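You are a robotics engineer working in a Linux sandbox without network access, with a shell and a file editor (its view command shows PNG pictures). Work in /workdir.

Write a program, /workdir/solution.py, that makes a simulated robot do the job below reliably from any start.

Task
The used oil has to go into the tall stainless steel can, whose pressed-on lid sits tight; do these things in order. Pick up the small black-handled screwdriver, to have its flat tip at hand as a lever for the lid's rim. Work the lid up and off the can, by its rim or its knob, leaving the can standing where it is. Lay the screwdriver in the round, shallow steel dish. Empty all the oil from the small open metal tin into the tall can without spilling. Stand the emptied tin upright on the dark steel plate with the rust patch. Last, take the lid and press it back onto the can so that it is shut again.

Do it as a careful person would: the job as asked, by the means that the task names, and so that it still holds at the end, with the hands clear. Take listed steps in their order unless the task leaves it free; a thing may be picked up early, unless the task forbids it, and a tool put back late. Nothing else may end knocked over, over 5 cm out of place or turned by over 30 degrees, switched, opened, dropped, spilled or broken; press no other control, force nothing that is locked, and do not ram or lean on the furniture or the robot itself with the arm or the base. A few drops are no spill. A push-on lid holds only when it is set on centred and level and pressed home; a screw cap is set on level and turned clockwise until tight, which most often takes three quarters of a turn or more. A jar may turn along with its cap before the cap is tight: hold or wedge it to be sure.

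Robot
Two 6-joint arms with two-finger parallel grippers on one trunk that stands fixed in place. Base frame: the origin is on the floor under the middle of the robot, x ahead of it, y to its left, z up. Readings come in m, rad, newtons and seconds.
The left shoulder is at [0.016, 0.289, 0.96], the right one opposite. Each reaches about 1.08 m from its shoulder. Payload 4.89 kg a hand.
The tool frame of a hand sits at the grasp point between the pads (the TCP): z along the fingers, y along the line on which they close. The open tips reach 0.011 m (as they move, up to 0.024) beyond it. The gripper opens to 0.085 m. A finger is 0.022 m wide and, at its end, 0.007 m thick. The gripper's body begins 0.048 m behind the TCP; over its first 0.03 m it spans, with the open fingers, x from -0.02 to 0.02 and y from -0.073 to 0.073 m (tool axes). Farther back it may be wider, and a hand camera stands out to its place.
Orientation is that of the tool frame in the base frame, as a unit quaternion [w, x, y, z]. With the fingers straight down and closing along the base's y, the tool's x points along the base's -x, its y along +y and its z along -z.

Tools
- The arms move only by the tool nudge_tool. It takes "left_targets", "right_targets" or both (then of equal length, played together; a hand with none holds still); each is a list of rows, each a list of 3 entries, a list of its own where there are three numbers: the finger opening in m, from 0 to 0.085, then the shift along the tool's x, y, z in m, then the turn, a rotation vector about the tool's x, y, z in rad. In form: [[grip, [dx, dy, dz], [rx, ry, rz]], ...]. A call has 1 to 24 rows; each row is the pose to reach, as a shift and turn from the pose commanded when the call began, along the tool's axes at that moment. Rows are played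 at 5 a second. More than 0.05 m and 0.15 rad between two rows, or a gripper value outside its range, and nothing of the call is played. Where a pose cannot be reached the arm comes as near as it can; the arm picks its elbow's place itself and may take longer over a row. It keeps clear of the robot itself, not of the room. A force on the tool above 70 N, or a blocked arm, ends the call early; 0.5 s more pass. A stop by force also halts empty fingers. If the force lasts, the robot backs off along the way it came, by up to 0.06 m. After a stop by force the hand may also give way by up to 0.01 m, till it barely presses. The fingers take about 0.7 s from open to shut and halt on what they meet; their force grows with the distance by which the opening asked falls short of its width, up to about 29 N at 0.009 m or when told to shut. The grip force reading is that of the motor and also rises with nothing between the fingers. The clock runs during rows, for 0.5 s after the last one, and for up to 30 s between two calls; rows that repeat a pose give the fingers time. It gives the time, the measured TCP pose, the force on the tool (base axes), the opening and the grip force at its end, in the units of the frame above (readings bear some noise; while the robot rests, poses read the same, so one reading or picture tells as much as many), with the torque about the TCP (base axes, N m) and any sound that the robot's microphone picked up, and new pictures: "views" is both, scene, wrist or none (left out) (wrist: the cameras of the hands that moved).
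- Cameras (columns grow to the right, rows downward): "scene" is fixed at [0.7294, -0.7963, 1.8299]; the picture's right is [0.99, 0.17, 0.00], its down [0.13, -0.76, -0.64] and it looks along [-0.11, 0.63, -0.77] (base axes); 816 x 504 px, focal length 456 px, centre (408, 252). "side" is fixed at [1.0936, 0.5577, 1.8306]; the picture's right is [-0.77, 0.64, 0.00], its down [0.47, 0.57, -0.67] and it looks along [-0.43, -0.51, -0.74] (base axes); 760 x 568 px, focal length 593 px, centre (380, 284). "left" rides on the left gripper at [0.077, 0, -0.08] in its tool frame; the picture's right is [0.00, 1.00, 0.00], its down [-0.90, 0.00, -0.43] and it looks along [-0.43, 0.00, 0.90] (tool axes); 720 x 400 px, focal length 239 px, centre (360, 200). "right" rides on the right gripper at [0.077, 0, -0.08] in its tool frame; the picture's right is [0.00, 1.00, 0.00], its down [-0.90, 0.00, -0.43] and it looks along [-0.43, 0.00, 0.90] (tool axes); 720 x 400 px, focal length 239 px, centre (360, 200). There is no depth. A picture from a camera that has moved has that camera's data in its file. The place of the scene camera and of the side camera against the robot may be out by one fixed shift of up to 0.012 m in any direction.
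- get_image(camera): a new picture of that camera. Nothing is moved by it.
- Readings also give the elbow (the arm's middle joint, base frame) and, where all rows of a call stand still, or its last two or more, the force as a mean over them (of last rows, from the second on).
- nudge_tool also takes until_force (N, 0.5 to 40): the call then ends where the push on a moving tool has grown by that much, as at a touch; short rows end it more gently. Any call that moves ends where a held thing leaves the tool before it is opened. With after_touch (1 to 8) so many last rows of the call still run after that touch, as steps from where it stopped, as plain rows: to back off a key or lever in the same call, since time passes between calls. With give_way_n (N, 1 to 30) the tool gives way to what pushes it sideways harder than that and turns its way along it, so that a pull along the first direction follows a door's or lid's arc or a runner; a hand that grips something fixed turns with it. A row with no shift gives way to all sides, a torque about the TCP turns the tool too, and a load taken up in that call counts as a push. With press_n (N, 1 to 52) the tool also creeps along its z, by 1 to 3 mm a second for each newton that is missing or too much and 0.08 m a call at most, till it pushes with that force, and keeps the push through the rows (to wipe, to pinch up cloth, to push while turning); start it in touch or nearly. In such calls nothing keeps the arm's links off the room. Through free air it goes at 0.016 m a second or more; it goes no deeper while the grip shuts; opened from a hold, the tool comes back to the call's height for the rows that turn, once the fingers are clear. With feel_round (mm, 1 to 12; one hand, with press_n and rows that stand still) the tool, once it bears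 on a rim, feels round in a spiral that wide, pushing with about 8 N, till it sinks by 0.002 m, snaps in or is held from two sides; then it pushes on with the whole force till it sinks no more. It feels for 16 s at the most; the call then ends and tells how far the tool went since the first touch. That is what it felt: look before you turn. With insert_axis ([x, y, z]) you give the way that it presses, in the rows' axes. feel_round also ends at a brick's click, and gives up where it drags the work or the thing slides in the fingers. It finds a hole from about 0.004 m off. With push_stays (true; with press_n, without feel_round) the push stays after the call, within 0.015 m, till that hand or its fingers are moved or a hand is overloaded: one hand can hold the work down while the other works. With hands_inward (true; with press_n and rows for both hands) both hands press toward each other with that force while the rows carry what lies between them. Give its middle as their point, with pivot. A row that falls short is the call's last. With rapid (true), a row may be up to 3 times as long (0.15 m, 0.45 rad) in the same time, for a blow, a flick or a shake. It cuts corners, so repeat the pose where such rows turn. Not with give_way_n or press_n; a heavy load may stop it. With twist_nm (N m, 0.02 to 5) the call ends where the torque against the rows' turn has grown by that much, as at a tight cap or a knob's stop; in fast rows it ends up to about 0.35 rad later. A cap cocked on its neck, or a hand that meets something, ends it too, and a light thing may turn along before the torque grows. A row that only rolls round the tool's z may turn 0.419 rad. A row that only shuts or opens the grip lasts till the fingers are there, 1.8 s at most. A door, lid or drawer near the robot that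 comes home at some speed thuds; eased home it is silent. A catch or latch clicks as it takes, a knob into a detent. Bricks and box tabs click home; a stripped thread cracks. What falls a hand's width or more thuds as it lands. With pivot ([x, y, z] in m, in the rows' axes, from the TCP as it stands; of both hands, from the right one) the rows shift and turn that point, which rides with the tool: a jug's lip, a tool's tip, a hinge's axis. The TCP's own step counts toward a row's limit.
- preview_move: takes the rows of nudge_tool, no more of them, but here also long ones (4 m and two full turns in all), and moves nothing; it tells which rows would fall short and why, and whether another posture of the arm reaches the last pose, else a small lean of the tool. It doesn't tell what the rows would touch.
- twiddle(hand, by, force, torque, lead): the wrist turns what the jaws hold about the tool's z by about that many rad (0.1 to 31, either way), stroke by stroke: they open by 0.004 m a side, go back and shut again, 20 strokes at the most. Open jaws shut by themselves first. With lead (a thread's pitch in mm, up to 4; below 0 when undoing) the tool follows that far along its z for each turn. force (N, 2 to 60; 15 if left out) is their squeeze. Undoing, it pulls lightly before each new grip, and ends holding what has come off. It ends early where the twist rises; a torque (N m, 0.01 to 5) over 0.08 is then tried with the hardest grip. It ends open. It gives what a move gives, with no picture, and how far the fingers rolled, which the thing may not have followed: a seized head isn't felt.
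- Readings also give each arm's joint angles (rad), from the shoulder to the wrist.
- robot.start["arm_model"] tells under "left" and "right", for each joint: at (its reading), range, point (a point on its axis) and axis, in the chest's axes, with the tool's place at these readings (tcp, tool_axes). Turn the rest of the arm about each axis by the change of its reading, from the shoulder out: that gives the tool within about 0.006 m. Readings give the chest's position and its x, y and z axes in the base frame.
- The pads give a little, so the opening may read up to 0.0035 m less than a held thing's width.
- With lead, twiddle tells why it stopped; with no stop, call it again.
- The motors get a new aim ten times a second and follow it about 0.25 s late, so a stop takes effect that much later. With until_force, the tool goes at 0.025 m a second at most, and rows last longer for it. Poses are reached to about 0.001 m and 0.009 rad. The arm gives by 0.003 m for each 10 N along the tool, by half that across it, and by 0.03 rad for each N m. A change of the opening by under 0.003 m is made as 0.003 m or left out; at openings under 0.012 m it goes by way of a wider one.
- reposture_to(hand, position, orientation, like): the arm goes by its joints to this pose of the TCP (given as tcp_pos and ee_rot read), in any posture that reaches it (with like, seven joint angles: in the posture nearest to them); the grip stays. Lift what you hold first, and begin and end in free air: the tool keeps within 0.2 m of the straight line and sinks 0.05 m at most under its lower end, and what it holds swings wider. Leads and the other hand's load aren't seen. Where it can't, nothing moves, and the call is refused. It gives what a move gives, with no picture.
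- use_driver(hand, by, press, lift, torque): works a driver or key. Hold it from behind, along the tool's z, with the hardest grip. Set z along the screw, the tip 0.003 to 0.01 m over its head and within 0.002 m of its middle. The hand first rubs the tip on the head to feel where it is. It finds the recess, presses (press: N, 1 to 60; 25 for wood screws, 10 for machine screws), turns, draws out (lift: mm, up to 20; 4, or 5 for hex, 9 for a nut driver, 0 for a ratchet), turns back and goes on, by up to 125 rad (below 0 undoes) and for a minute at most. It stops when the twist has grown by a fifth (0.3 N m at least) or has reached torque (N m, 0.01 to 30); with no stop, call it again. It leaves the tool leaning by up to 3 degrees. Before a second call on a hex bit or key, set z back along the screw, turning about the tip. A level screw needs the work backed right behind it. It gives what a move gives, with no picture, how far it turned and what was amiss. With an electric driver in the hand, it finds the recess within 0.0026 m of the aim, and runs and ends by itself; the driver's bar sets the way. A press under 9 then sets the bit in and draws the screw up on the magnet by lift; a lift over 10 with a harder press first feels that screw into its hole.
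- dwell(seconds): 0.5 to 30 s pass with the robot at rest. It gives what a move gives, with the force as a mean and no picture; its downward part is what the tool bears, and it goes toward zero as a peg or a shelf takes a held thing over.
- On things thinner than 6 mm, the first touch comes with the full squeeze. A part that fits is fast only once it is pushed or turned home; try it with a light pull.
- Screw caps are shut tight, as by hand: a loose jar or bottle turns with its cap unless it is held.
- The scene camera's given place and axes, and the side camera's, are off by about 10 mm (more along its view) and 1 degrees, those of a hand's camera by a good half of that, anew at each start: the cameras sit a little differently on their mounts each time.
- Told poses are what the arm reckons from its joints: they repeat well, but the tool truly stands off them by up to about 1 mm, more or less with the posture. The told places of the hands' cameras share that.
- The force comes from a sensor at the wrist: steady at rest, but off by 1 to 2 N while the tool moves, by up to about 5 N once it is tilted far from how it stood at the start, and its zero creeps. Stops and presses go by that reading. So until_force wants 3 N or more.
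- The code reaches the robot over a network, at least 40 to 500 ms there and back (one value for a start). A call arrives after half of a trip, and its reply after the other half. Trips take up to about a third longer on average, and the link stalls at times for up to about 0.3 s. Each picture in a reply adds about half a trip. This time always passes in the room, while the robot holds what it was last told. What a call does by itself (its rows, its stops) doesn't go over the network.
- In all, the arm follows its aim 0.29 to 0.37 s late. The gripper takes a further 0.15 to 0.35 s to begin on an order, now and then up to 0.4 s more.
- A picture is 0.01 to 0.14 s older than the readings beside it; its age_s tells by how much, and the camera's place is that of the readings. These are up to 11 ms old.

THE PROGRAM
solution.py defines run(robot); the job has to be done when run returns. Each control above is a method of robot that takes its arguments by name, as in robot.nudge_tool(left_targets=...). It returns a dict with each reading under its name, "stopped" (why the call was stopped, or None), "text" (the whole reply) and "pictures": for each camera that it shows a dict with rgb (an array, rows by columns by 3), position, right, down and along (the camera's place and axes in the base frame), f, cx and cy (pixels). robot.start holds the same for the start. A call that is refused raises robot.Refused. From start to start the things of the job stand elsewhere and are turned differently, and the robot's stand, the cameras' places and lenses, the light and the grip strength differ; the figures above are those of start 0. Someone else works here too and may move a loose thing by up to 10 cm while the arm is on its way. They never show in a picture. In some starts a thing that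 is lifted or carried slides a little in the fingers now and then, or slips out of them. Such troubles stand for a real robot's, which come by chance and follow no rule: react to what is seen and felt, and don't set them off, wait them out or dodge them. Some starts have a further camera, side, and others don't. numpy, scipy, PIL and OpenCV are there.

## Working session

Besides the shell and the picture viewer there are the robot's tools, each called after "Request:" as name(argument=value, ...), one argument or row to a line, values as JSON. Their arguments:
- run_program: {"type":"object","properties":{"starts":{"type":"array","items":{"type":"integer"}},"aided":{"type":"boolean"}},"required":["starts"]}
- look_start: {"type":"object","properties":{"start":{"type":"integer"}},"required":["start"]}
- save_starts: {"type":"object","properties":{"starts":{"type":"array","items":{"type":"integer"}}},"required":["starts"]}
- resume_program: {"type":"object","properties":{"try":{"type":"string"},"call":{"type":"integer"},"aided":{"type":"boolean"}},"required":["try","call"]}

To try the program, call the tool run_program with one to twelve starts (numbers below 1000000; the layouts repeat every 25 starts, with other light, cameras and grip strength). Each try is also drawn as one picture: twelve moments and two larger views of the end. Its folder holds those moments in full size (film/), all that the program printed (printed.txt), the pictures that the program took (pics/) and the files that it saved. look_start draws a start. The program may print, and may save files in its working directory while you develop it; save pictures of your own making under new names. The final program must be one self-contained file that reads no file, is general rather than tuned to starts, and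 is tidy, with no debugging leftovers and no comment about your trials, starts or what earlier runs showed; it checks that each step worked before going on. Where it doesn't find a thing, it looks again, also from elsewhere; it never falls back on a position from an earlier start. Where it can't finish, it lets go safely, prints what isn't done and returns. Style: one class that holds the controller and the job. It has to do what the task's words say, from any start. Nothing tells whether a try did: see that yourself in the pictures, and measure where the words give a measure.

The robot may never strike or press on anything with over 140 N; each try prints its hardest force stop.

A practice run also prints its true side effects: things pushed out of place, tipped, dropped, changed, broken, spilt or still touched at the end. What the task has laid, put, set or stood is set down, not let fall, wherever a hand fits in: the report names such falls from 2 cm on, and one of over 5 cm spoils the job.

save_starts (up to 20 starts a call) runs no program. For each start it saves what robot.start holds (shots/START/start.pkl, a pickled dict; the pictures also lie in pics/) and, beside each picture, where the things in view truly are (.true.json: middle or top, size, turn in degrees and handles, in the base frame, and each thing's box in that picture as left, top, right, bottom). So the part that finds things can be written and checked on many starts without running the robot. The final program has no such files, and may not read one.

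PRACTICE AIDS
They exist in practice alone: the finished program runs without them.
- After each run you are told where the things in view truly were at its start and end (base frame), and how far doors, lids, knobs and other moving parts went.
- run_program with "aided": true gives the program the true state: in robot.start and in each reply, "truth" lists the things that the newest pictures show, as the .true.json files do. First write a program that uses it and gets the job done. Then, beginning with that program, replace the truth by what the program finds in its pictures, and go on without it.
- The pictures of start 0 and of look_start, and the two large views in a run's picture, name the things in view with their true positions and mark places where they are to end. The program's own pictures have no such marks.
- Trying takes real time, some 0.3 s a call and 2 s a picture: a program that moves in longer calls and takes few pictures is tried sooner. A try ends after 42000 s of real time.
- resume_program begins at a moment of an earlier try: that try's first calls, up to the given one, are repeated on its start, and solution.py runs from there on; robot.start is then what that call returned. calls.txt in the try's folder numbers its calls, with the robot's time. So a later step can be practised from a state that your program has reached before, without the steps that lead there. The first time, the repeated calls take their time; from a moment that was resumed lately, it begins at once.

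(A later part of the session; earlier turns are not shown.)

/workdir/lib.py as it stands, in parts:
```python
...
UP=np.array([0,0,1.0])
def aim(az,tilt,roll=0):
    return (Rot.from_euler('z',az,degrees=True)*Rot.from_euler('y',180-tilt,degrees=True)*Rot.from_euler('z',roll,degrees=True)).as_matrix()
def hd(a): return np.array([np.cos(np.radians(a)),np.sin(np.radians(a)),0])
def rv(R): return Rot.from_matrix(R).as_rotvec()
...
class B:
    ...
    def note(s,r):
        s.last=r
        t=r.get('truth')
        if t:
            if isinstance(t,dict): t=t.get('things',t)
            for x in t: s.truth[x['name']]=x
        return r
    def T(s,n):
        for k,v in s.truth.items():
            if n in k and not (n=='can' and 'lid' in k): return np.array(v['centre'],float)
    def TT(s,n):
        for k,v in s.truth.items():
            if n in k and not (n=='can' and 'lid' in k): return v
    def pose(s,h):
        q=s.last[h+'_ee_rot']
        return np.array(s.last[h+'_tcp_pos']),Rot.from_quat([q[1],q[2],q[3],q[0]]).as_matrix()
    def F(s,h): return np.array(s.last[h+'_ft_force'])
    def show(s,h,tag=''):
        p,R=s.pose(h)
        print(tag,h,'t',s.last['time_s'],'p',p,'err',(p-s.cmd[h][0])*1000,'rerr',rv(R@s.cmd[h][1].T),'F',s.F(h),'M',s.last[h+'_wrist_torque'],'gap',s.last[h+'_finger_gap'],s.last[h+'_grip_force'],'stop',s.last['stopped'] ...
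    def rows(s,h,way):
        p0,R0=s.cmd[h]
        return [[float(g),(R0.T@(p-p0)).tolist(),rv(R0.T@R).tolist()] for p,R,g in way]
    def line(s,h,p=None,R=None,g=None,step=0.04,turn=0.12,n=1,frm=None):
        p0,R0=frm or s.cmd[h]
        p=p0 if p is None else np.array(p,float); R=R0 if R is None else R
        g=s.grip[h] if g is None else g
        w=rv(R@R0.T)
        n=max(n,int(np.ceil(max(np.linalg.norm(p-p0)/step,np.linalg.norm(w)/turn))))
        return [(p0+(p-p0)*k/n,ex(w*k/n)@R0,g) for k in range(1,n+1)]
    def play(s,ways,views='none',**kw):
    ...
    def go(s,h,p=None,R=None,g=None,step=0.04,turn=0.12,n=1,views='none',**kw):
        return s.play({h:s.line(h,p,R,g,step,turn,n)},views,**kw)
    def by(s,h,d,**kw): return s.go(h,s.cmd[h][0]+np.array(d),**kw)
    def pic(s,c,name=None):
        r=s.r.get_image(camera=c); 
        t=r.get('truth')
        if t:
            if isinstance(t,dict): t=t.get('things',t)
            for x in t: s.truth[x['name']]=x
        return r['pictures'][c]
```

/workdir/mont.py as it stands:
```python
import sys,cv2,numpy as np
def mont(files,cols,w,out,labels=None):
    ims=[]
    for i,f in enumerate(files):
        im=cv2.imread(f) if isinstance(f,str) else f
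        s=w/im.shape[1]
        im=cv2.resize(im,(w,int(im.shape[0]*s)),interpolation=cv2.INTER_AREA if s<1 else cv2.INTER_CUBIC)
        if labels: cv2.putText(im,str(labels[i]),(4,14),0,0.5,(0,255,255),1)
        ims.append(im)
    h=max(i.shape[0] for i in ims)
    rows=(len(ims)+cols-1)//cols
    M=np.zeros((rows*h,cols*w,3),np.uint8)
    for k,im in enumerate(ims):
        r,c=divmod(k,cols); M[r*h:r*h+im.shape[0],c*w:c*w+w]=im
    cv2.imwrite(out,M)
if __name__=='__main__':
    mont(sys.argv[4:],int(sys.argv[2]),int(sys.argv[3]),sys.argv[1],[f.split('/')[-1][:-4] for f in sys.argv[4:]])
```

Request:
run_program(
  starts=[0],
  aided=true,
)

```text
start 0: the program ran to its end; ended at 26 s after 23 calls; force stops 0; side effects: none; picture: runs/004_start0/film.png
truly, at the start (base frame, m): small screwdriver middle [0.696, -0.101, 0.886], turned 99.0 degrees; stainless rag can middle [0.851, 0.011, 0.971], turned 83.0 degrees; steel parts dish middle [0.757, -0.436, 0.901], turned -166.0 degrees; open oil tin middle [0.725, 0.203, 0.901], turned -106.0 degrees; rusty steel plate middle [0.752, 0.38, 0.885], turned 12.0 degrees; rag can lid middle [0.851, 0.011, 1.064], turned 83.0 degrees
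truly, at the end (base frame, m): small screwdriver middle [0.696, -0.101, 0.886], turned 99.0 degrees; stainless rag can middle [0.851, 0.011, 0.971], turned 83.0 degrees; steel parts dish middle [0.757, -0.436, 0.901], turned -166.0 degrees; open oil tin middle [0.725, 0.203, 0.901], turned -106.0 degrees; rusty steel plate middle [0.752, 0.38, 0.885], turned 12.0 degrees; rag can lid middle [0.851, 0.011, 1.064], turned 83.0 degrees; rough steel block middle [0.98, -0.01, 0.895], turned -90.0 degrees; coarse buffing disc middle [0.995, -0.175, 0.885], turned -90.0 degrees; medium buffing disc middle [0.972, -0.285, 0.885], turned -90.0 degrees; plastic rinsing cup middle [1.155, 0.07, 0.918], turned -90.0 degrees; fine buffing disc middle [1.022, -0.325, 0.885], turned -90.0 degrees; tarnished copper bar middle [1.095, -0.188, 0.888], turned -33.0 degrees; tarnished brass block middle [1.095, -0.265, 0.89], turned -128.0 degrees; bright steel plate middle [0.975, 0.325, 0.886], turned -101.0 degrees; oil brush middle [1.105, 0.25, 0.886], turned -107.0 degrees
ft t 11.8 p [0.8433 0.0144 1.1008] err [-0.0097 -0.186  -1.6853] rerr [-0.0015  0.0015  0.0033] F [ 1.   3.8 -4.9] M [-0.37, 0.09, -0.41] gap 0.0224 28.7 stop None []
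4 left t 13.0 p [0.8432 0.0147 1.1028] err [-0.1097  0.114  -1.6853] rerr [-0.0015  0.0015  0.0033] F [ 0.7  3.8 -5.1] M [-0.38, 0.05, -0.39] gap 0.0224 28.6 stop None []
5 left t 14.1 p [0.8436 0.0153 1.106 ] err [ 0.2903  0.714  -0.4853] rerr [-0.0037  0.0001  0.0027] F [ 0.6  3.5 -5. ] M [-0.34, 0.04, -0.36] gap 0.0224 28.9 stop None []
{'name': 'stainless rag can', 'centre': [0.851, 0.011, 0.983], 'size': [0.117, 0.117, 0.182], 'yaw': 83.0, 'tilt': 0, 'foot_top_z': [0.892, 1.074]} {'name': 'rag can lid', 'centre': [0.851, 0.011, 1.076], 'size': [0.126, 0.126, 0.044], 'yaw': 83.0, 'tilt': 0, 'foot_top_z': [1.054, 1.098], 'handles': [[0.851, 0.011, 1.092]]}
6 left t 15.2 p [0.8432 0.0148 1.1078] err [-0.1097  0.214  -0.6853] rerr [-0.0015  0.0015  0.0033] F [ 0.3  3.1 -5. ] M [-0.31, 0.02, -0.31] gap 0.0224 28.6 stop None []
7 left t 16.4 p [0.8438 0.0147 1.1094] err [ 0.4903  0.114  -1.0853] rerr [-0.0015  0.0015  0.0033] F [ 0.3  3.  -5.2] M [-0.3, 0.0, -0.3] gap 0.0224 28.9 stop None []
8 left t 17.4 p [0.8434 0.0153 1.1123] err [ 0.0903  0.714  -0.1853] rerr [-0.0015  0.0015  0.0033] F [ 1.   3.7 -5.4] M [-0.38, 0.04, -0.41] gap 0.0224 29.1 stop None []
{'name': 'stainless rag can', 'centre': [0.851, 0.011, 0.989], 'size': [0.117, 0.117, 0.182], 'yaw': 83.0, 'tilt': 0, 'foot_top_z': [0.898, 1.08]} {'name': 'rag can lid', 'centre': [0.851, 0.011, 1.082], 'size': [0.126, 0.126, 0.044], 'yaw': 83.0, 'tilt': 0, 'foot_top_z': [1.06, 1.104], 'handles': [[0.851, 0.011, 1.098]]}
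9 left t 18.6 p [0.8432 0.0149 1.114 ] err [-0.1097  0.314  -0.4853] rerr [-0.0015  0.0015  0.0033] F [ 0.9  3.2 -5.6] M [-0.35, 0.04, -0.36] gap 0.0224 29.0 stop None []
9 left t 19.7 p [0.8431 0.0144 1.1246] err [-0.2097 -0.186   0.1147] rerr [-0.0019 -0.0003  0.0035] F [ 1.1  3.  -5.4] M [-0.31, 0.05, -0.36] gap 0.0224 28.6 stop None []
{'name': 'stainless rag can', 'centre': [0.851, 0.01, 1.001], 'size': [0.117, 0.117, 0.182], 'yaw': 83.0, 'tilt': 0, 'foot_top_z': [0.91, 1.092]} {'name': 'rag can lid', 'centre': [0.851, 0.01, 1.094], 'size': [0.126, 0.126, 0.044], 'yaw': 83.0, 'tilt': 0, 'foot_top_z': [1.072, 1.116], 'handles': [[0.851, 0.01, 1.11]]}
9 left t 22.7 p [0.8434 0.0148 1.0945] err [0.0903 0.214  0.0147] rerr [-0.0012 -0.0005  0.0017] F [ 0.5  3.7 -4.2] M [-0.36, 0.01, -0.35] gap 0.0224 28.8 stop None []
```

```bash
cd /workdir; head -8 runs/004_start0/printed.txt; ls runs/004_start0/pics | grep png; python3 -c "
from mont import *
import glob
f=sorted(glob.glob('runs/004_start0/pics/*.png'))[4:]
mont([cv2.imread(x)[::-1,::-1].copy() for x in f[:6]],2,900,'v/a.png')"
```

```text
 left t 5.0 p [0.8432 0.0148 1.0946] err [-0.1097  0.214   0.1147] rerr [-0.0019 -0.0003  0.0035] F [0.3 3.4 0.1] M [-0.34, 0.01, -0.34] gap 0.0505 0.0 stop None []
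 left t 7.1 p [0.8434 0.0151 1.0944] err [ 0.0903  0.514  -0.0853] rerr [-0.0037  0.0001  0.0027] F [0.8 4.9 0.3] M [-0.39, 0.07, -0.38] gap 0.0224 29.0 stop None []
0 left t 8.4 p [0.8437 0.0148 1.0946] err [ 0.3903  0.214  -1.8853] rerr [-0.0015  0.0015  0.0033] F [ 0.4  3.2 -4.7] M [-0.31, 0.05, -0.34] gap 0.0224 29.5 stop None []
1 left t 9.6 p [0.8433 0.0145 1.0967] err [-0.0097 -0.086  -1.7853] rerr [-0.0015  0.0015  0.0033] F [ 0.3  3.2 -4.5] M [-0.29, 0.05, -0.31] gap 0.0224 28.6 stop None []
2 left t 10.7 p [0.8442 0.0149 1.099 ] err [ 0.8903  0.314  -1.4853] rerr [-0.0015  0.0015  0.0033] F [ 0.4  4.1 -5.4] M [-0.42, -0.01, -0.41] gap 0.0224 28.3 stop None []
{'name': 'stainless rag can', 'centre': [0.852, 0.011, 0.976], 'size': [0.117, 0.117, 0.182], 'yaw': 83.0, 'tilt': 0, 'foot_top_z': [0.885, 1.067]} {'name': 'rag can lid', 'centre': [0.852, 0.011, 1.069], 'size': [0.126, 0.126, 0.044], 'yaw': 83.0, 'tilt': 0, 'foot_top_z': [1.047, 1.091], 'handles': [[0.852, 0.011, 1.085]]}
3 left t 11.8 p [0.8433 0.0144 1.1008] err [-0.0097 -0.186  -1.6853] rerr [-0.0015  0.0015  0.0033] F [ 1.   3.8 -4.9] M [-0.37, 0.09, -0.41] gap 0.0224 28.7 stop None []
4 left t 13.0 p [0.8432 0.0147 1.1028] err [-0.1097  0.114  -1.6853] rerr [-0.0015  0.0015  0.0033] F [ 0.7  3.8 -5.1] M [-0.38, 0.05, -0.39] gap 0.0224 28.6 stop None []
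000_left.png
000_right.png
000_scene.png
000_side.png
002_left.png
004_right.png
005_left.png
006_right.png
011_right.png
015_right.png
020_right.png
023_right.png
```

View /workdir/v/a.png

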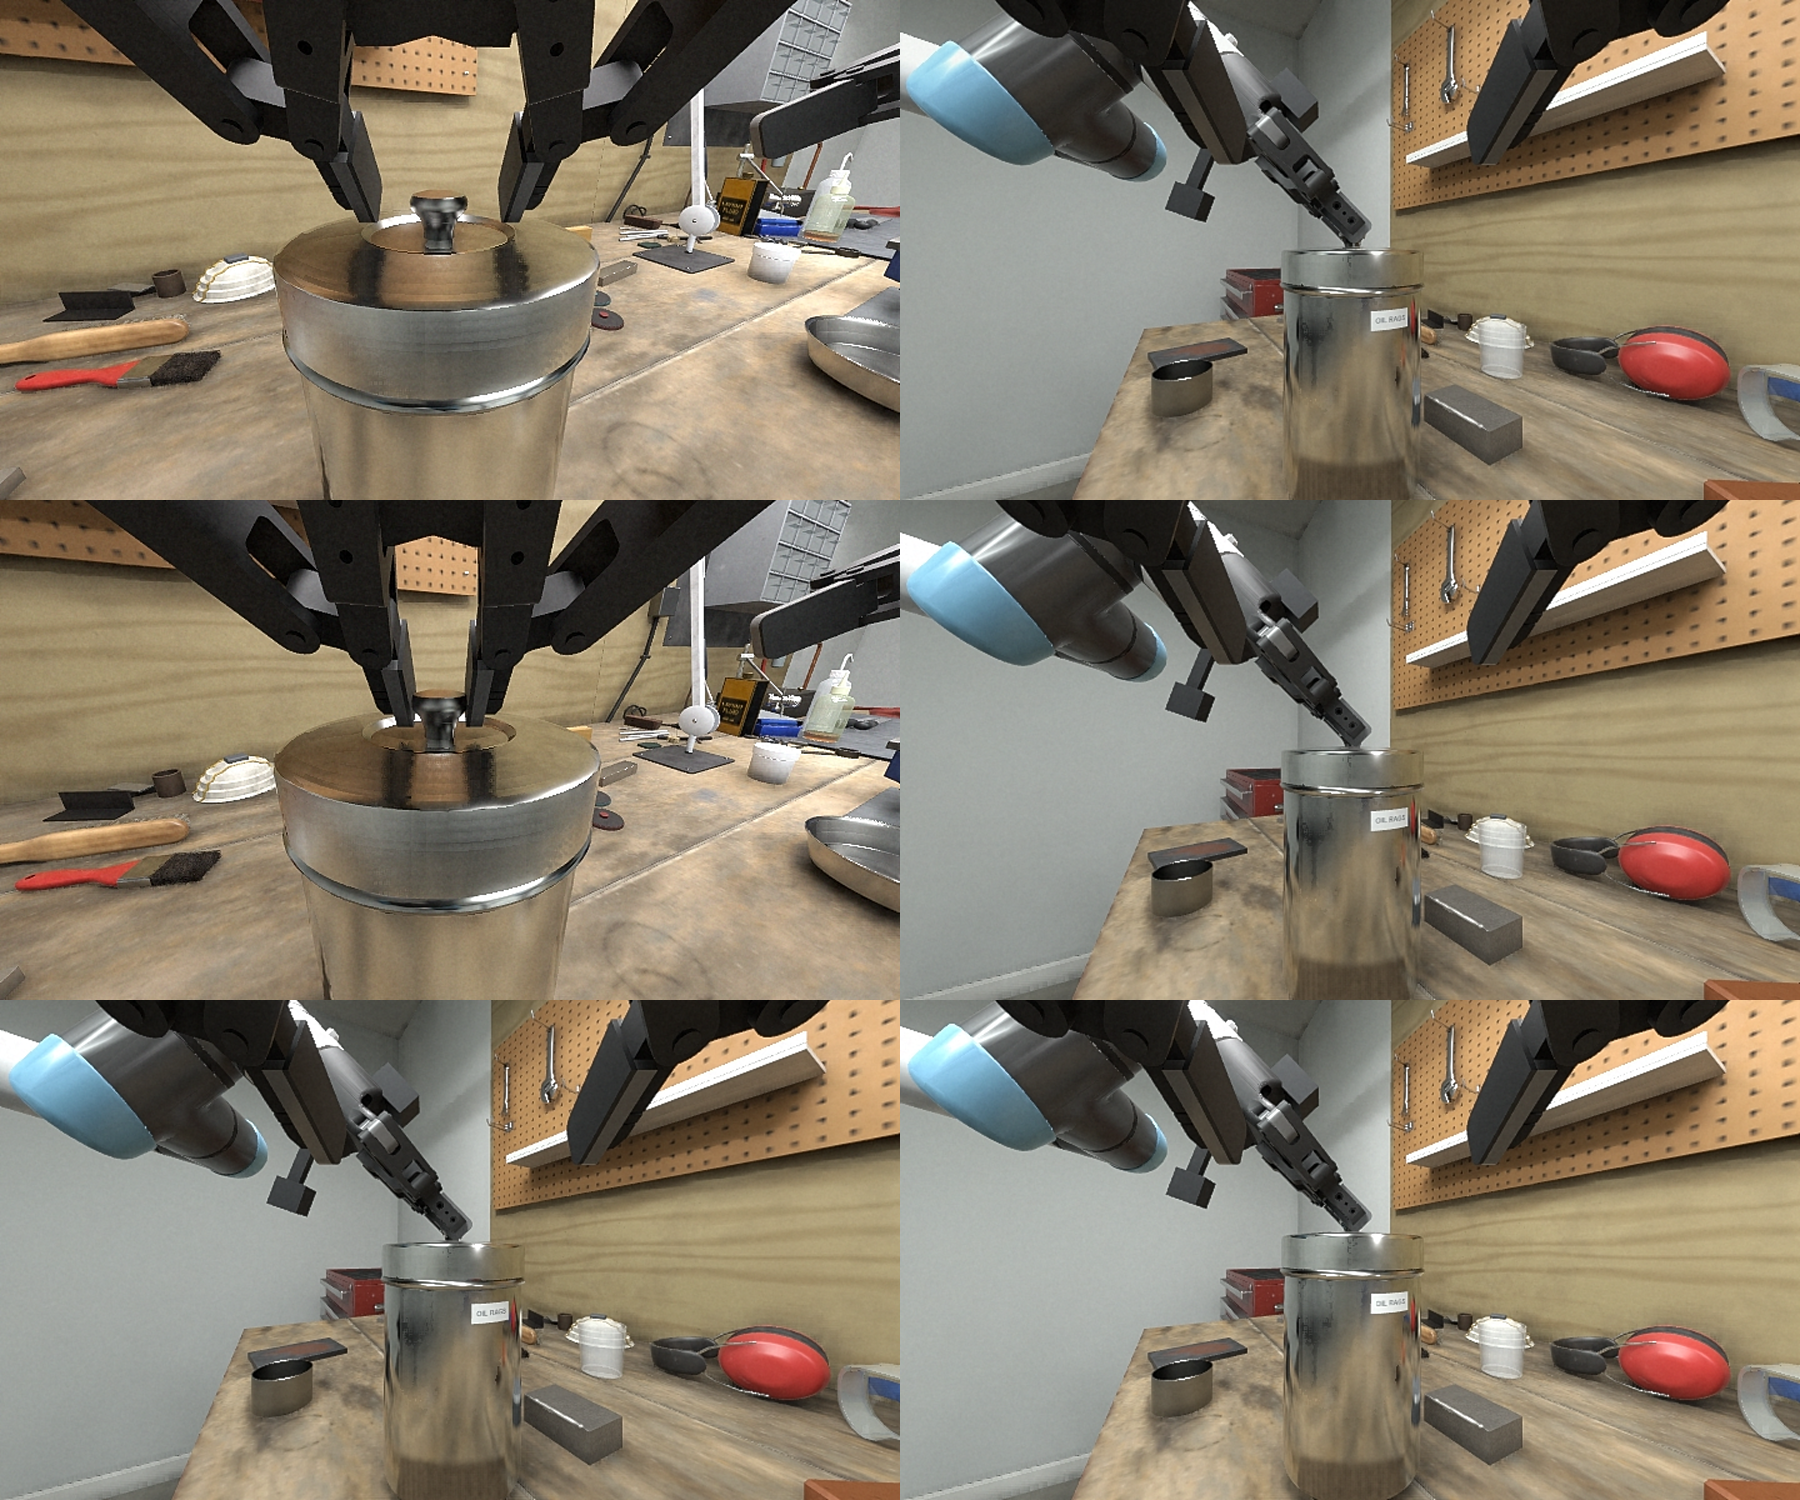

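```bash
cd /workdir; cat > e3.py <<'E'
def st(b):
    b.pic('scene'); c=b.TT('can'); l=b.TT('lid'); print('   can',c['centre'],c['tilt'],c['yaw'],'lid',l['centre'],l['tilt'],l['yaw'])
def run(robot):
    b=B(robot)
    can=b.T('can'); 
    az=-45; h='left'
    R=aim(az,45,0)
    knob=np.array([can[0],can[1],1.082])
    z=R[:,2]
    RR=aim(45,45,0)
    e=knob-hd(70)*0.05; e[2]=1.07
    pr=e-RR[:,2]*0.024+RR[:,0]*-0.011
    b.play({'right':b.line('right',pr+UP*0.03,RR,0.0),'left':b.line('left',knob-z*0.08+UP*0.03,R,0.05)})
    p=knob-z*0.012+UP*0.002
    b.go(h,p,step=0.02); b.show(h)
    b.go(h,g=0.0,n=3); b.show(h); b.show('right')
    b.by('right',[0,0,-0.05],step=0.004,until_force=5); b.show('right'); b.show(h)
    for i in range(3):
        b.by('right',[0,0,-0.002],n=2); b.show('right'); b.show(h)
    b.pic('side');b.pic('left');b.pic('right')
    for i in range(10):
        b.by(h,[0,0,0.002],n=2); b.show(h,i); b.show('right')
        if i%2==1: st(b)
    b.pic('side');b.pic('left');b.pic('right')
E
cat lib.py e3.py > solution.py
```

```text
(no output)
```

Request:
run_program(
  starts=[0],
  aided=true,
)

```text
start 0: the program ran to its end; ended at 25 s after 28 calls; force stops 0; side effects: rag can was pushed out of place; picture: runs/005_start0/film.png
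truly, at the start (base frame, m): small screwdriver middle [0.696, -0.101, 0.886], turned 99.0 degrees; stainless rag can middle [0.851, 0.011, 0.971], turned 83.0 degrees; steel parts dish middle [0.757, -0.436, 0.901], turned -166.0 degrees; open oil tin middle [0.725, 0.203, 0.901], turned -106.0 degrees; rusty steel plate middle [0.752, 0.38, 0.885], turned 12.0 degrees; rag can lid middle [0.851, 0.011, 1.064], turned 83.0 degrees
truly, at the end (base frame, m): small screwdriver middle [0.696, -0.101, 0.886], turned 99.0 degrees; stainless rag can middle [0.855, 0.044, 0.992], turned 84.0 degrees; steel parts dish middle [0.757, -0.436, 0.901], turned -166.0 degrees; open oil tin middle [0.725, 0.203, 0.901], turned -106.0 degrees; rusty steel plate middle [0.752, 0.38, 0.885], turned 12.0 degrees; rag can lid middle [0.852, 0.015, 1.08], turned 84.0 degrees; rough steel block middle [0.98, -0.01, 0.895], turned -90.0 degrees; coarse buffing disc middle [0.995, -0.175, 0.885], turned -90.0 degrees; medium buffing disc middle [0.972, -0.285, 0.885], turned -90.0 degrees; tarnished copper bar middle [1.095, -0.188, 0.888], turned -33.0 degrees; plastic rinsing cup middle [1.155, 0.07, 0.918], turned -90.0 degrees; fine buffing disc middle [1.022, -0.325, 0.885], turned -90.0 degrees; tarnished brass block middle [1.095, -0.265, 0.89], turned -128.0 degrees; bright steel plate middle [0.975, 0.325, 0.886], turned -101.0 degrees; oil brush middle [1.105, 0.25, 0.886], turned -107.0 degrees
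.1   1.4 -15.6] M [-0.16, -0.09, -0.37] gap 0.0228 28.8 stop None []
 right t 17.7 p [ 0.8276 -0.0424  1.0928] err [ 0.  -0.2  6. ] rerr [ 0.0065 -0.009  -0.001 ] F [ 4.5  2.8 12.5] M [-0.1, 0.23, 0.07] gap 0.0 23.5 stop None []
   can [0.852, 0.017, 0.974] 4 82.0 lid [0.851, 0.011, 1.067] 4 82.0
4 left t 18.9 p [0.8454 0.0163 1.0993] err [ 0.4    -0.7    -3.1853] rerr [ 0.0113  0.0008 -0.0015] F [ -1.9   0.7 -16.6] M [-0.14, -0.12, -0.38] gap 0.0232 29.1 stop None []
 right t 18.9 p [ 0.8278 -0.0421  1.0928] err [0.2 0.1 6. ] rerr [ 0.0065 -0.009  -0.001 ] F [ 5.   3.1 12.5] M [-0.04, 0.2, 0.07] gap 0.0 22.8 stop None []
5 left t 20.0 p [0.8452 0.0164 1.1004] err [ 0.2    -0.6    -4.0853] rerr [ 0.0096  0.0015 -0.0022] F [ -2.   -0.2 -16.3] M [-0.13, -0.08, -0.38] gap 0.0232 28.6 stop None []
 right t 20.0 p [ 0.8277 -0.0417  1.0927] err [0.1 0.5 5.9] rerr [ 0.0065 -0.009  -0.001 ] F [ 5.2  3.9 12.4] M [-0.01, 0.23, 0.11] gap 0.0 23.6 stop None []
   can [0.852, 0.024, 0.978] 8 82.0 lid [0.852, 0.012, 1.07] 8 82.0
6 left t 21.2 p [0.845  0.0154 1.103 ] err [ 0.     -1.6    -3.4853] rerr [ 0.011   0.0029 -0.0042] F [ -2.   -1.  -16.1] M [-0.13, -0.04, -0.38] gap 0.0236 28.9 stop None []
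 right t 21.2 p [ 0.8278 -0.0413  1.0919] err [0.2 0.9 5.1] rerr [ 0.0051 -0.0075  0.001 ] F [ 4.7  4.8 11. ] M [0.0, 0.19, 0.13] gap 0.0 23.1 stop None []
7 left t 22.6 p [0.8448 0.016  1.1068] err [-0.2    -1.     -1.6853] rerr [ 0.0095  0.0063 -0.0028] F [ -1.9  -0.4 -16. ] M [-0.11, 0.03, -0.4] gap 0.0239 29.0 stop None []
 right t 22.6 p [ 0.8278 -0.0413  1.092 ] err [0.2 0.9 5.2] rerr [ 0.0075 -0.0085  0.0014] F [ 5.   4.1 11.4] M [0.04, 0.22, 0.17] gap 0.0 23.2 stop None []
   can [0.853, 0.039, 0.987] 16 83.0 lid [0.852, 0.014, 1.077] 16 83.0
8 left t 23.8 p [0.8442 0.0169 1.1099] err [-0.8    -0.1    -0.5853] rerr [ 0.0113  0.0008 -0.0015] F [ -0.3   0.9 -16.2] M [-0.14, -0.06, -0.36] gap 0.0239 28.5 stop None []
 right t 23.8 p [ 0.8274 -0.0418  1.0917] err [-0.2  0.4  4.9] rerr [ 0.0048 -0.0068  0.0002] F [ 3.   3.6 11.1] M [-0.1, 0.24, 0.12] gap 0.0 23.6 stop None []
9 left t 24.9 p [0.8445 0.0165 1.1118] err [-0.5    -0.5    -0.6853] rerr [ 0.0105  0.0039 -0.0018] F [ -1.9   0.5 -16.5] M [-0.1, -0.04, -0.36] gap 0.0239 28.2 stop None []
 right t 24.9 p [ 0.8277 -0.0417  1.0924] err [0.1 0.5 5.6] rerr [ 0.0051 -0.0075  0.001 ] F [ 4.1  4.  12.1] M [-0.04, 0.21, 0.11] gap 0.0 23.3 stop None []
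   can [0.855, 0.044, 0.992] 18 84.0 lid [0.852, 0.015, 1.08] 18 84.0
```

```bash
cd /workdir; cat $(ls -d runs/* | tail -1)/printed.txt | sed 's/rerr \[[^]]*\]//'
```

```text
 left t 5.2 p [0.8448 0.0176 1.093 ] err [-0.2     0.6     0.5147]  F [ 0.4  3.1 -0.8] M [-0.41, -0.03, -0.28] gap 0.0505 0.0 stop None []
 left t 6.9 p [0.8449 0.0178 1.0931] err [-0.1     0.8     0.6147]  F [ 1.1  3.9 -0.2] M [-0.44, -0.02, -0.29] gap 0.0228 28.8 stop None []
 right t 6.9 p [ 0.8276 -0.0423  1.1246] err [ 0.201   0.1846 -0.1487]  F [1.7 1.5 1.1] M [-0.25, 0.27, 0.06] gap 0.0 22.8 stop None []
 right t 9.6 p [ 0.8276 -0.0422  1.0928] err [0. 0. 0.]  F [2.2 1.9 1.3] M [-0.26, 0.3, 0.08] gap 0.0 23.4 stop stopped in row 11 (right hand): the force on the tool changed by as much as was asked; the commanded pose now lies on the row's line, as far along as the tool got []
 left t 9.6 p [0.8449 0.0178 1.0931] err [-0.1     0.8     0.6147]  F [ 1.1  3.6 -0.3] M [-0.45, -0.01, -0.27] gap 0.0228 28.3 stop stopped in row 11 (right hand): the force on the tool changed by as much as was asked; the commanded pose now lies on the row's line, as far along as the tool got []
 right t 10.7 p [ 0.8275 -0.0422  1.0927] err [-0.1  0.   1.9]  F [2.6 1.8 4.8] M [-0.19, 0.25, 0.08] gap 0.0 18.6 stop None []
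 left t 10.7 p [0.8449 0.0178 1.0931] err [-0.1     0.8     0.6147]  F [ 0.8  3.  -0.9] M [-0.39, -0.05, -0.26] gap 0.0228 29.1 stop None []
 right t 11.8 p [ 0.8274 -0.0423  1.0926] err [-0.2 -0.1  3.8]  F [3.7 1.8 8.9] M [-0.17, 0.26, 0.14] gap 0.0 19.0 stop None []
 left t 11.8 p [0.8449 0.0178 1.0931] err [-0.1     0.8     0.6147]  F [ 0.7  3.1 -0.6] M [-0.37, -0.04, -0.3] gap 0.0228 29.2 stop None []
 right t 12.9 p [ 0.8273 -0.0424  1.0926] err [-0.3 -0.2  5.8]  F [ 3.9  2.2 11.9] M [-0.13, 0.21, 0.09] gap 0.0 19.0 stop None []
 left t 12.9 p [0.8448 0.0177 1.0931] err [-0.2     0.7     0.6147]  F [ 0.9  3.1 -0.7] M [-0.4, -0.06, -0.27] gap 0.0228 28.3 stop None []
0 left t 14.3 p [0.8448 0.0175 1.0932] err [-0.2     0.5    -1.2853]  F [-0.3  3.2 -6. ] M [-0.34, -0.08, -0.28] gap 0.0228 29.2 stop None []
 right t 14.3 p [ 0.8273 -0.0425  1.0926] err [-0.3 -0.3  5.8]  F [ 3.   1.4 12.2] M [-0.13, 0.2, 0.09] gap 0.0 18.5 stop None []
1 left t 15.4 p [0.8447 0.0168 1.0932] err [-0.3    -0.2    -3.2853]  F [ -0.9   3.2 -12.7] M [-0.26, -0.02, -0.35] gap 0.0228 28.9 stop None []
 right t 15.4 p [ 0.8273 -0.0433  1.0927] err [-0.3 -1.1  5.9]  F [ 3.3  0.3 12.4] M [-0.15, 0.25, 0.1] gap 0.0 18.5 stop None []
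   can [0.851, 0.01, 0.971] 0 83.0 lid [0.851, 0.01, 1.064] 0 83.0
2 left t 16.6 p [0.8447 0.0167 1.0952] err [-0.3    -0.3    -3.2853]  F [ -2.2   2.7 -14.6] M [-0.22, -0.1, -0.37] gap 0.0228 28.9 stop None []
 right t 16.6 p [ 0.8274 -0.0428  1.0928] err [-0.2 -0.6  6. ]  F [ 4.   1.6 13.1] M [-0.12, 0.26, 0.09] gap 0.0 18.9 stop None []
3 left t 17.7 p [0.8453 0.0166 1.0969] err [ 0.3    -0.4    -3.5853]  F [ -2.1   1.4 -15.6] M [-0.16, -0.09, -0.37] gap 0.0228 28.8 stop None []
 right t 17.7 p [ 0.8276 -0.0424  1.0928] err [ 0.  -0.2  6. ]  F [ 4.5  2.8 12.5] M [-0.1, 0.23, 0.07] gap 0.0 23.5 stop None []
   can [0.852, 0.017, 0.974] 4 82.0 lid [0.851, 0.011, 1.067] 4 82.0
4 left t 18.9 p [0.8454 0.0163 1.0993] err [ 0.4    -0.7    -3.1853]  F [ -1.9   0.7 -16.6] M [-0.14, -0.12, -0.38] gap 0.0232 29.1 stop None []
 right t 18.9 p [ 0.8278 -0.0421  1.0928] err [0.2 0.1 6. ]  F [ 5.   3.1 12.5] M [-0.04, 0.2, 0.07] gap 0.0 22.8 stop None []
5 left t 20.0 p [0.8452 0.0164 1.1004] err [ 0.2    -0.6    -4.0853]  F [ -2.   -0.2 -16.3] M [-0.13, -0.08, -0.38] gap 0.0232 28.6 stop None []
 right t 20.0 p [ 0.8277 -0.0417  1.0927] err [0.1 0.5 5.9]  F [ 5.2  3.9 12.4] M [-0.01, 0.23, 0.11] gap 0.0 23.6 stop None []
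   can [0.852, 0.024, 0.978] 8 82.0 lid [0.852, 0.012, 1.07] 8 82.0
6 left t 21.2 p [0.845  0.0154 1.103 ] err [ 0.     -1.6    -3.4853]  F [ -2.   -1.  -16.1] M [-0.13, -0.04, -0.38] gap 0.0236 28.9 stop None []
 right t 21.2 p [ 0.8278 -0.0413  1.0919] err [0.2 0.9 5.1]  F [ 4.7  4.8 11. ] M [0.0, 0.19, 0.13] gap 0.0 23.1 stop None []
7 left t 22.6 p [0.8448 0.016  1.1068] err [-0.2    -1.     -1.6853]  F [ -1.9  -0.4 -16. ] M [-0.11, 0.03, -0.4] gap 0.0239 29.0 stop None []
 right t 22.6 p [ 0.8278 -0.0413  1.092 ] err [0.2 0.9 5.2]  F [ 5.   4.1 11.4] M [0.04, 0.22, 0.17] gap 0.0 23.2 stop None []
   can [0.853, 0.039, 0.987] 16 83.0 lid [0.852, 0.014, 1.077] 16 83.0
8 left t 23.8 p [0.8442 0.0169 1.1099] err [-0.8    -0.1    -0.5853]  F [ -0.3   0.9 -16.2] M [-0.14, -0.06, -0.36] gap 0.0239 28.5 stop None []
 right t 23.8 p [ 0.8274 -0.0418  1.0917] err [-0.2  0.4  4.9]  F [ 3.   3.6 11.1] M [-0.1, 0.24, 0.12] gap 0.0 23.6 stop None []
9 left t 24.9 p [0.8445 0.0165 1.1118] err [-0.5    -0.5    -0.6853]  F [ -1.9   0.5 -16.5] M [-0.1, -0.04, -0.36] gap 0.0239 28.2 stop None []
 right t 24.9 p [ 0.8277 -0.0417  1.0924] err [0.1 0.5 5.6]  F [ 4.1  4.  12.1] M [-0.04, 0.21, 0.11] gap 0.0 23.3 stop None []
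   can [0.855, 0.044, 0.992] 18 84.0 lid [0.852, 0.015, 1.08] 18 84.0
```

```bash
cd /workdir; python3 - <<'E'
s=open('lib.py').read()
a=s.index("    def show"); b=s.index("    def rows")
s=s[:a]+'''    def show(s,h,tag=''):
        p,R=s.pose(h)
        z=s.zero.get(h,np.zeros(6))
        print(tag,h[0],'t',s.last['time_s'],'p',p,'e',((p-s.cmd[h][0])*1000).round(1),'re',np.degrees(rv(R@s.cmd[h][1].T)).round(1),'F',(s.F(h)-z[:3]).round(1),'M',(s.last[h+'_wrist_torque']-z[3:]).round(2),'g',s.last[h+'_finger_gap'],s.last[h+'_grip_force'],(s.last['stopped'] or '')[:70],*[l for l in s.last['text'].split('\\n') if not l.startswith(('left','right','chest','time','stopped'))])
    def tare(s):
        s.note(s.r.dwell(seconds=0.6))
        for h in('left','right'): s.zero[h]=np.r_[s.F(h),s.last[h+'_wrist_torque']]
    def st(s,c='scene'):
        s.pic(c); c=s.TT('can'); l=s.TT('lid'); print('   can',c['centre'],c['tilt'],c['yaw'],'lid',l['centre'],l['tilt'],l['yaw'])
'''+s[b:]
s=s.replace("s.n=0","s.n=0; s.zero={}")
open('lib.py','w').write(s)
E
cat > e3.py <<'E'
def run(robot):
    b=B(robot)
    can=b.T('can'); 
    az=-45; h='left'
    R=aim(az,45,0)
    knob=np.array([can[0],can[1],1.082])
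    z=R[:,2]
    RR=aim(45,45,0)
    e=knob-hd(70)*0.053; e[2]=1.07
    pr=e-RR[:,2]*0.024+RR[:,0]*-0.011
    b.play({'right':b.line('right',pr+UP*0.03,RR,0.0),'left':b.line('left',knob-z*0.08+UP*0.03,R,0.05)})
    p=knob-z*0.012+UP*0.000
    b.go(h,p,step=0.02); b.tare()
    b.go(h,g=0.0,n=3); b.show(h); b.show('right')
    b.by('right',[0,0,-0.05],step=0.004,until_force=5); b.show('right'); b.show(h)
    for i in range(6):
        b.by('right',[0,0,-0.004],n=2); b.show('right'); b.show(h)
    b.st()
    for i in range(6):
        b.by(h,[0,0,0.0015],n=2); b.show(h,i); b.show('right')
        if i%2==1: b.st()
    b.by(h,[0,0,-0.009],n=3)
    b.by('right',[0,0,0.05],step=0.005)
    b.by(h,[0,0,0.01],n=3); b.show(h); b.st()
E
cat lib.py e3.py > solution.py
```

```text
(no output)
```

Request:
run_program(
  starts=[0],
  aided=true,
)

```text
start 0: the program ran to its end; ended at 30 s after 25 calls; force stops 0; side effects: none; picture: runs/006_start0/film.png
truly, at the start (base frame, m): small screwdriver middle [0.696, -0.101, 0.886], turned 99.0 degrees; stainless rag can middle [0.851, 0.011, 0.971], turned 83.0 degrees; steel parts dish middle [0.757, -0.436, 0.901], turned -166.0 degrees; open oil tin middle [0.725, 0.203, 0.901], turned -106.0 degrees; rusty steel plate middle [0.752, 0.38, 0.885], turned 12.0 degrees; rag can lid middle [0.851, 0.011, 1.064], turned 83.0 degrees
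truly, at the end (base frame, m): small screwdriver middle [0.696, -0.101, 0.886], turned 99.0 degrees; stainless rag can middle [0.852, 0.012, 0.981], turned 83.0 degrees; steel parts dish middle [0.757, -0.436, 0.901], turned -166.0 degrees; open oil tin middle [0.725, 0.203, 0.901], turned -106.0 degrees; rusty steel plate middle [0.752, 0.38, 0.885], turned 12.0 degrees; rag can lid middle [0.852, 0.011, 1.075], turned 83.0 degrees; rough steel block middle [0.98, -0.01, 0.895], turned -90.0 degrees; coarse buffing disc middle [0.995, -0.175, 0.885], turned -90.0 degrees; medium buffing disc middle [0.972, -0.285, 0.885], turned -90.0 degrees; plastic rinsing cup middle [1.155, 0.07, 0.918], turned -90.0 degrees; tarnished copper bar middle [1.095, -0.188, 0.888], turned -33.0 degrees; bright steel plate middle [0.975, 0.325, 0.886], turned -101.0 degrees; oil brush middle [1.105, 0.25, 0.886], turned -107.0 degrees; fine buffing disc middle [1.022, -0.325, 0.885], turned -90.0 degrees; tarnished brass block middle [1.095, -0.265, 0.89], turned -128.0 degrees
re [ 0.7 -1.5  0.1] F [ 0.7  0.6 32.6] M [ 0.29 -0.19  0.1 ] g 0.0 18.9 
 l t 16.6 p [0.8445 0.018  1.0928] e [-0.5  1.   2.3] re [ 0.  -0.2  0.3] F [ 2.6  1.  -3.2] M [-0.03  0.05 -0.1 ] g 0.0228 28.6 
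 r t 17.7 p [ 0.8254 -0.0461  1.0923] e [-1.  -0.7 23.6] re [ 0.9 -1.8  0.1] F [ 1.7  1.  39.2] M [ 0.4  -0.29  0.06] g 0.0 18.9 
 l t 17.7 p [0.8443 0.0176 1.0931] e [-0.7  0.6  2.6] re [ 0.  -0.2  0.3] F [ 2.1  0.1 -3.6] M [ 0.05  0.01 -0.02] g 0.0228 28.8 
   can [0.851, 0.011, 0.971] 0 83.0 lid [0.851, 0.011, 1.064] 0 83.0
0 l t 18.9 p [0.8445 0.0175 1.0931] e [-0.5  0.5  1.1] re [ 0.1 -0.1  0.2] F [-0.7  0.1 -6.7] M [ 0.14 -0.02 -0.07] g 0.0228 28.7 
 r t 18.9 p [ 0.8254 -0.0461  1.0923] e [-1.  -0.7 23.6] re [ 0.9 -1.8  0.1] F [ 1.9  1.3 39.2] M [ 0.38 -0.31  0.02] g 0.0 19.1 
1 l t 20.0 p [0.8445 0.0171 1.0932] e [-0.5  0.1 -0.3] re [ 0.3 -0.   0.1] F [ -2.1   0.3 -12.2] M [ 0.14  0.04 -0.12] g 0.0228 28.6 
 r t 20.0 p [ 0.8254 -0.0464  1.0923] e [-1.  -1.  23.6] re [ 0.8 -1.8 -0.1] F [ 1.2  0.2 39.4] M [ 0.37 -0.25 -0.01] g 0.0 19.3 
   can [0.851, 0.011, 0.971] 0 83.0 lid [0.851, 0.01, 1.064] 0 83.0
2 l t 21.2 p [0.8446 0.0172 1.0932] e [-0.4  0.2 -1.8] re [0.2 0.1 0. ] F [ -1.7  -0.9 -14.6] M [ 0.1   0.04 -0.12] g 0.0228 29.3 
 r t 21.2 p [ 0.8254 -0.0464  1.0923] e [-1.  -1.  23.6] re [ 0.8 -1.9 -0.1] F [ 1.2  0.4 39.4] M [ 0.38 -0.27  0.02] g 0.0 18.8 
3 l t 22.3 p [0.8449 0.0167 1.0936] e [-0.1 -0.3 -2.9] re [0.3 0.3 0. ] F [ -2.8   0.  -17.5] M [ 0.13  0.01 -0.15] g 0.0228 29.0 
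 r t 22.3 p [ 0.8254 -0.0467  1.0923] e [-1.  -1.3 23.6] re [ 0.8 -1.8 -0.1] F [ 1.  -0.6 39.5] M [ 0.32 -0.26 -0.02] g 0.0 19.0 
   can [0.851, 0.011, 0.971] 0 83.0 lid [0.851, 0.01, 1.065] 0 83.0
4 l t 23.5 p [0.8449 0.0166 1.0936] e [-0.1 -0.4 -4.4] re [0.3 0.3 0. ] F [ -2.5  -0.9 -19.3] M [ 0.15  0.07 -0.16] g 0.0228 28.8 
 r t 23.5 p [ 0.8255 -0.0468  1.0923] e [-0.9 -1.4 23.6] re [ 0.8 -1.8 -0.1] F [ 0.9 -0.9 39.6] M [ 0.34 -0.26  0.01] g 0.0 19.0 
5 l t 24.6 p [0.845  0.0165 1.0937] e [ 0.  -0.5 -5.8] re [ 0.4  0.4 -0.1] F [ -3.   -0.8 -20.8] M [ 0.15  0.08 -0.15] g 0.0228 28.7 
 r t 24.6 p [ 0.8255 -0.0469  1.0923] e [-0.9 -1.5 23.6] re [ 0.8 -1.8 -0.1] F [ 0.9 -1.4 39.6] M [ 0.35 -0.27  0.  ] g 0.0 18.7 
   can [0.851, 0.01, 0.971] 0 83.0 lid [0.851, 0.01, 1.065] 0 83.0
 l t 30.2 p [0.8454 0.018  1.1035] e [0.4 1.  3. ] re [0.1 0.1 0.1] F [ 0.   0.5 -5.9] M [ 0.05  0.01 -0.05] g 0.0228 28.6 
   can [0.852, 0.012, 0.981] 0 83.0 lid [0.852, 0.011, 1.075] 0 83.0
```

```bash
cd /workdir; head -n 22 $(ls -d runs/* | tail -1)/printed.txt
```

```text
 l t 8.3 p [0.8448 0.0181 1.0927] e [-0.2  1.1  2.2] re [-0.1 -0.1  0.2] F [1.3 1.5 3.1] M [-0.04  0.06 -0.11] g 0.0228 28.3 
 r t 8.3 p [ 0.8264 -0.0454  1.1249] e [ 0.  -0.1  0.2] re [-0.1  0.  -0.1] F [ 0.1 -0.6  0. ] M [0.06 0.   0.05] g 0.0 23.6 
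 r t 11.1 p [ 0.8264 -0.0454  1.0927] e [0. 0. 0.] re [0. 0. 0.] F [ 1.  -0.3  0.8] M [0.11 0.01 0.07] g 0.0 23.6 stopped in row 11 (right hand): the force on the tool changed by as mu
 l t 11.1 p [0.8448 0.0181 1.0927] e [-0.2  1.1  2.2] re [-0.1 -0.1  0. ] F [ 0.5  0.4 -0.2] M [ 0.    0.   -0.06] g 0.0228 29.1 stopped in row 11 (right hand): the force on the tool changed by as mu
 r t 12.2 p [ 0.8263 -0.0455  1.0926] e [-0.1 -0.1  3.9] re [ 0.1 -0.1 -0.1] F [ 1.6 -0.1  6.7] M [ 0.15 -0.04  0.07] g 0.0 19.4 
 l t 12.2 p [0.8448 0.0181 1.0928] e [-0.2  1.1  2.3] re [-0.1 -0.1  0.2] F [ 1.1  0.6 -1.7] M [-0.06 -0.05 -0.11] g 0.0228 28.3 
 r t 13.3 p [ 0.8262 -0.0456  1.0925] e [-0.2 -0.2  7.8] re [ 0.3 -0.6 -0.1] F [ 1.1  0.4 13. ] M [ 0.14 -0.09  0.01] g 0.0 19.0 
 l t 13.3 p [0.8448 0.018  1.0928] e [-0.2  1.   2.3] re [-0.1 -0.1  0.2] F [ 1.4  0.6 -1.7] M [ 0.    0.04 -0.09] g 0.0228 28.7 
 r t 14.4 p [ 0.8259 -0.0457  1.0924] e [-0.5 -0.3 11.7] re [ 0.3 -0.8  0. ] F [ 1.9  0.5 19.4] M [ 0.21 -0.11  0.05] g 0.0 18.7 
 l t 14.4 p [0.8446 0.0179 1.0928] e [-0.4  0.9  2.3] re [ 0.  -0.2  0.3] F [ 1.3  0.4 -1.9] M [ 0.02  0.   -0.07] g 0.0228 28.8 
 r t 15.5 p [ 0.8258 -0.0459  1.0925] e [-0.6 -0.5 15.8] re [ 0.6 -1.1  0.1] F [ 2.3  0.6 25.4] M [ 0.31 -0.22  0.04] g 0.0 18.6 
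 l t 15.5 p [0.8445 0.0178 1.0928] e [-0.5  0.8  2.3] re [ 0.1 -0.2  0.1] F [ 1.6  0.1 -2.6] M [ 0.02 -0.02 -0.05] g 0.0228 28.6 
 r t 16.6 p [ 0.8258 -0.0458  1.0924] e [-0.6 -0.4 19.7] re [ 0.7 -1.5  0.1] F [ 0.7  0.6 32.6] M [ 0.29 -0.19  0.1 ] g 0.0 18.9 
 l t 16.6 p [0.8445 0.018  1.0928] e [-0.5  1.   2.3] re [ 0.  -0.2  0.3] F [ 2.6  1.  -3.2] M [-0.03  0.05 -0.1 ] g 0.0228 28.6 
 r t 17.7 p [ 0.8254 -0.0461  1.0923] e [-1.  -0.7 23.6] re [ 0.9 -1.8  0.1] F [ 1.7  1.  39.2] M [ 0.4  -0.29  0.06] g 0.0 18.9 
 l t 17.7 p [0.8443 0.0176 1.0931] e [-0.7  0.6  2.6] re [ 0.  -0.2  0.3] F [ 2.1  0.1 -3.6] M [ 0.05  0.01 -0.02] g 0.0228 28.8 
   can [0.851, 0.011, 0.971] 0 83.0 lid [0.851, 0.011, 1.064] 0 83.0
0 l t 18.9 p [0.8445 0.0175 1.0931] e [-0.5  0.5  1.1] re [ 0.1 -0.1  0.2] F [-0.7  0.1 -6.7] M [ 0.14 -0.02 -0.07] g 0.0228 28.7 
 r t 18.9 p [ 0.8254 -0.0461  1.0923] e [-1.  -0.7 23.6] re [ 0.9 -1.8  0.1] F [ 1.9  1.3 39.2] M [ 0.38 -0.31  0.02] g 0.0 19.1 
1 l t 20.0 p [0.8445 0.0171 1.0932] e [-0.5  0.1 -0.3] re [ 0.3 -0.   0.1] F [ -2.1   0.3 -12.2] M [ 0.14  0.04 -0.12] g 0.0228 28.6 
 r t 20.0 p [ 0.8254 -0.0464  1.0923] e [-1.  -1.  23.6] re [ 0.8 -1.8 -0.1] F [ 1.2  0.2 39.4] M [ 0.37 -0.25 -0.01] g 0.0 19.3 
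   can [0.851, 0.011, 0.971] 0 83.0 lid [0.851, 0.01, 1.064] 0 83.0
```

```bash
cd /workdir; cat > e4.py <<'E'
def run(robot):
    b=B(robot)
    can=b.T('can'); 
    az=-45; h='left'
    R=aim(az,45,0)
    knob=np.array([can[0],can[1],1.082])
    z=R[:,2]
    RR=aim(45,90,0); d=hd(45)
    pr=np.array([can[0],can[1],1.026])-d*(0.0402+0.011)
    b.play({'right':b.line('right',pr-d*0.1+UP*0.05,RR,0.085),'left':b.line('left',knob-z*0.08+UP*0.03,R,0.05)})
    p=knob-z*0.012+UP*0.001
    b.play({'right':b.line('right',pr-d*0.01,step=0.02),'left':b.line(h,p,step=0.02)}); b.tare()
    b.go(h,g=0.0,n=3); b.show(h); b.show('right')
    b.by('right',d*0.03,step=0.004,until_force=4); b.show('right'); b.show(h)
    b.pic('side');b.pic('left');b.pic('right')
    for i in range(5):
        b.play({'right':b.line('right',b.cmd['right'][0]+d*0.002-UP*0.003,n=2),'left':b.line(h,b.cmd[h][0]-d*0.0015,n=2)}); b.show('right'); b.show(h)
    b.st()
    for i in range(10):
        b.play({'right':b.line('right',b.cmd['right'][0]+d*0.0005-UP*0.001,n=2),'left':b.line(h,b.cmd[h][0]+UP*0.001-d*0.0005,n=2)}); b.show('right',i); b.show(h)
        if i%2==1: b.st()
    b.pic('side');b.pic('left');b.pic('right')
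E
cat lib.py e4.py > solution.py; cat > last.sh <<'E'
#!/bin/bash
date; D=$(ls -d runs/* | tail -1); echo $D; cat $D/printed.txt
E
chmod +x last.sh
```

```text
(no output)
```

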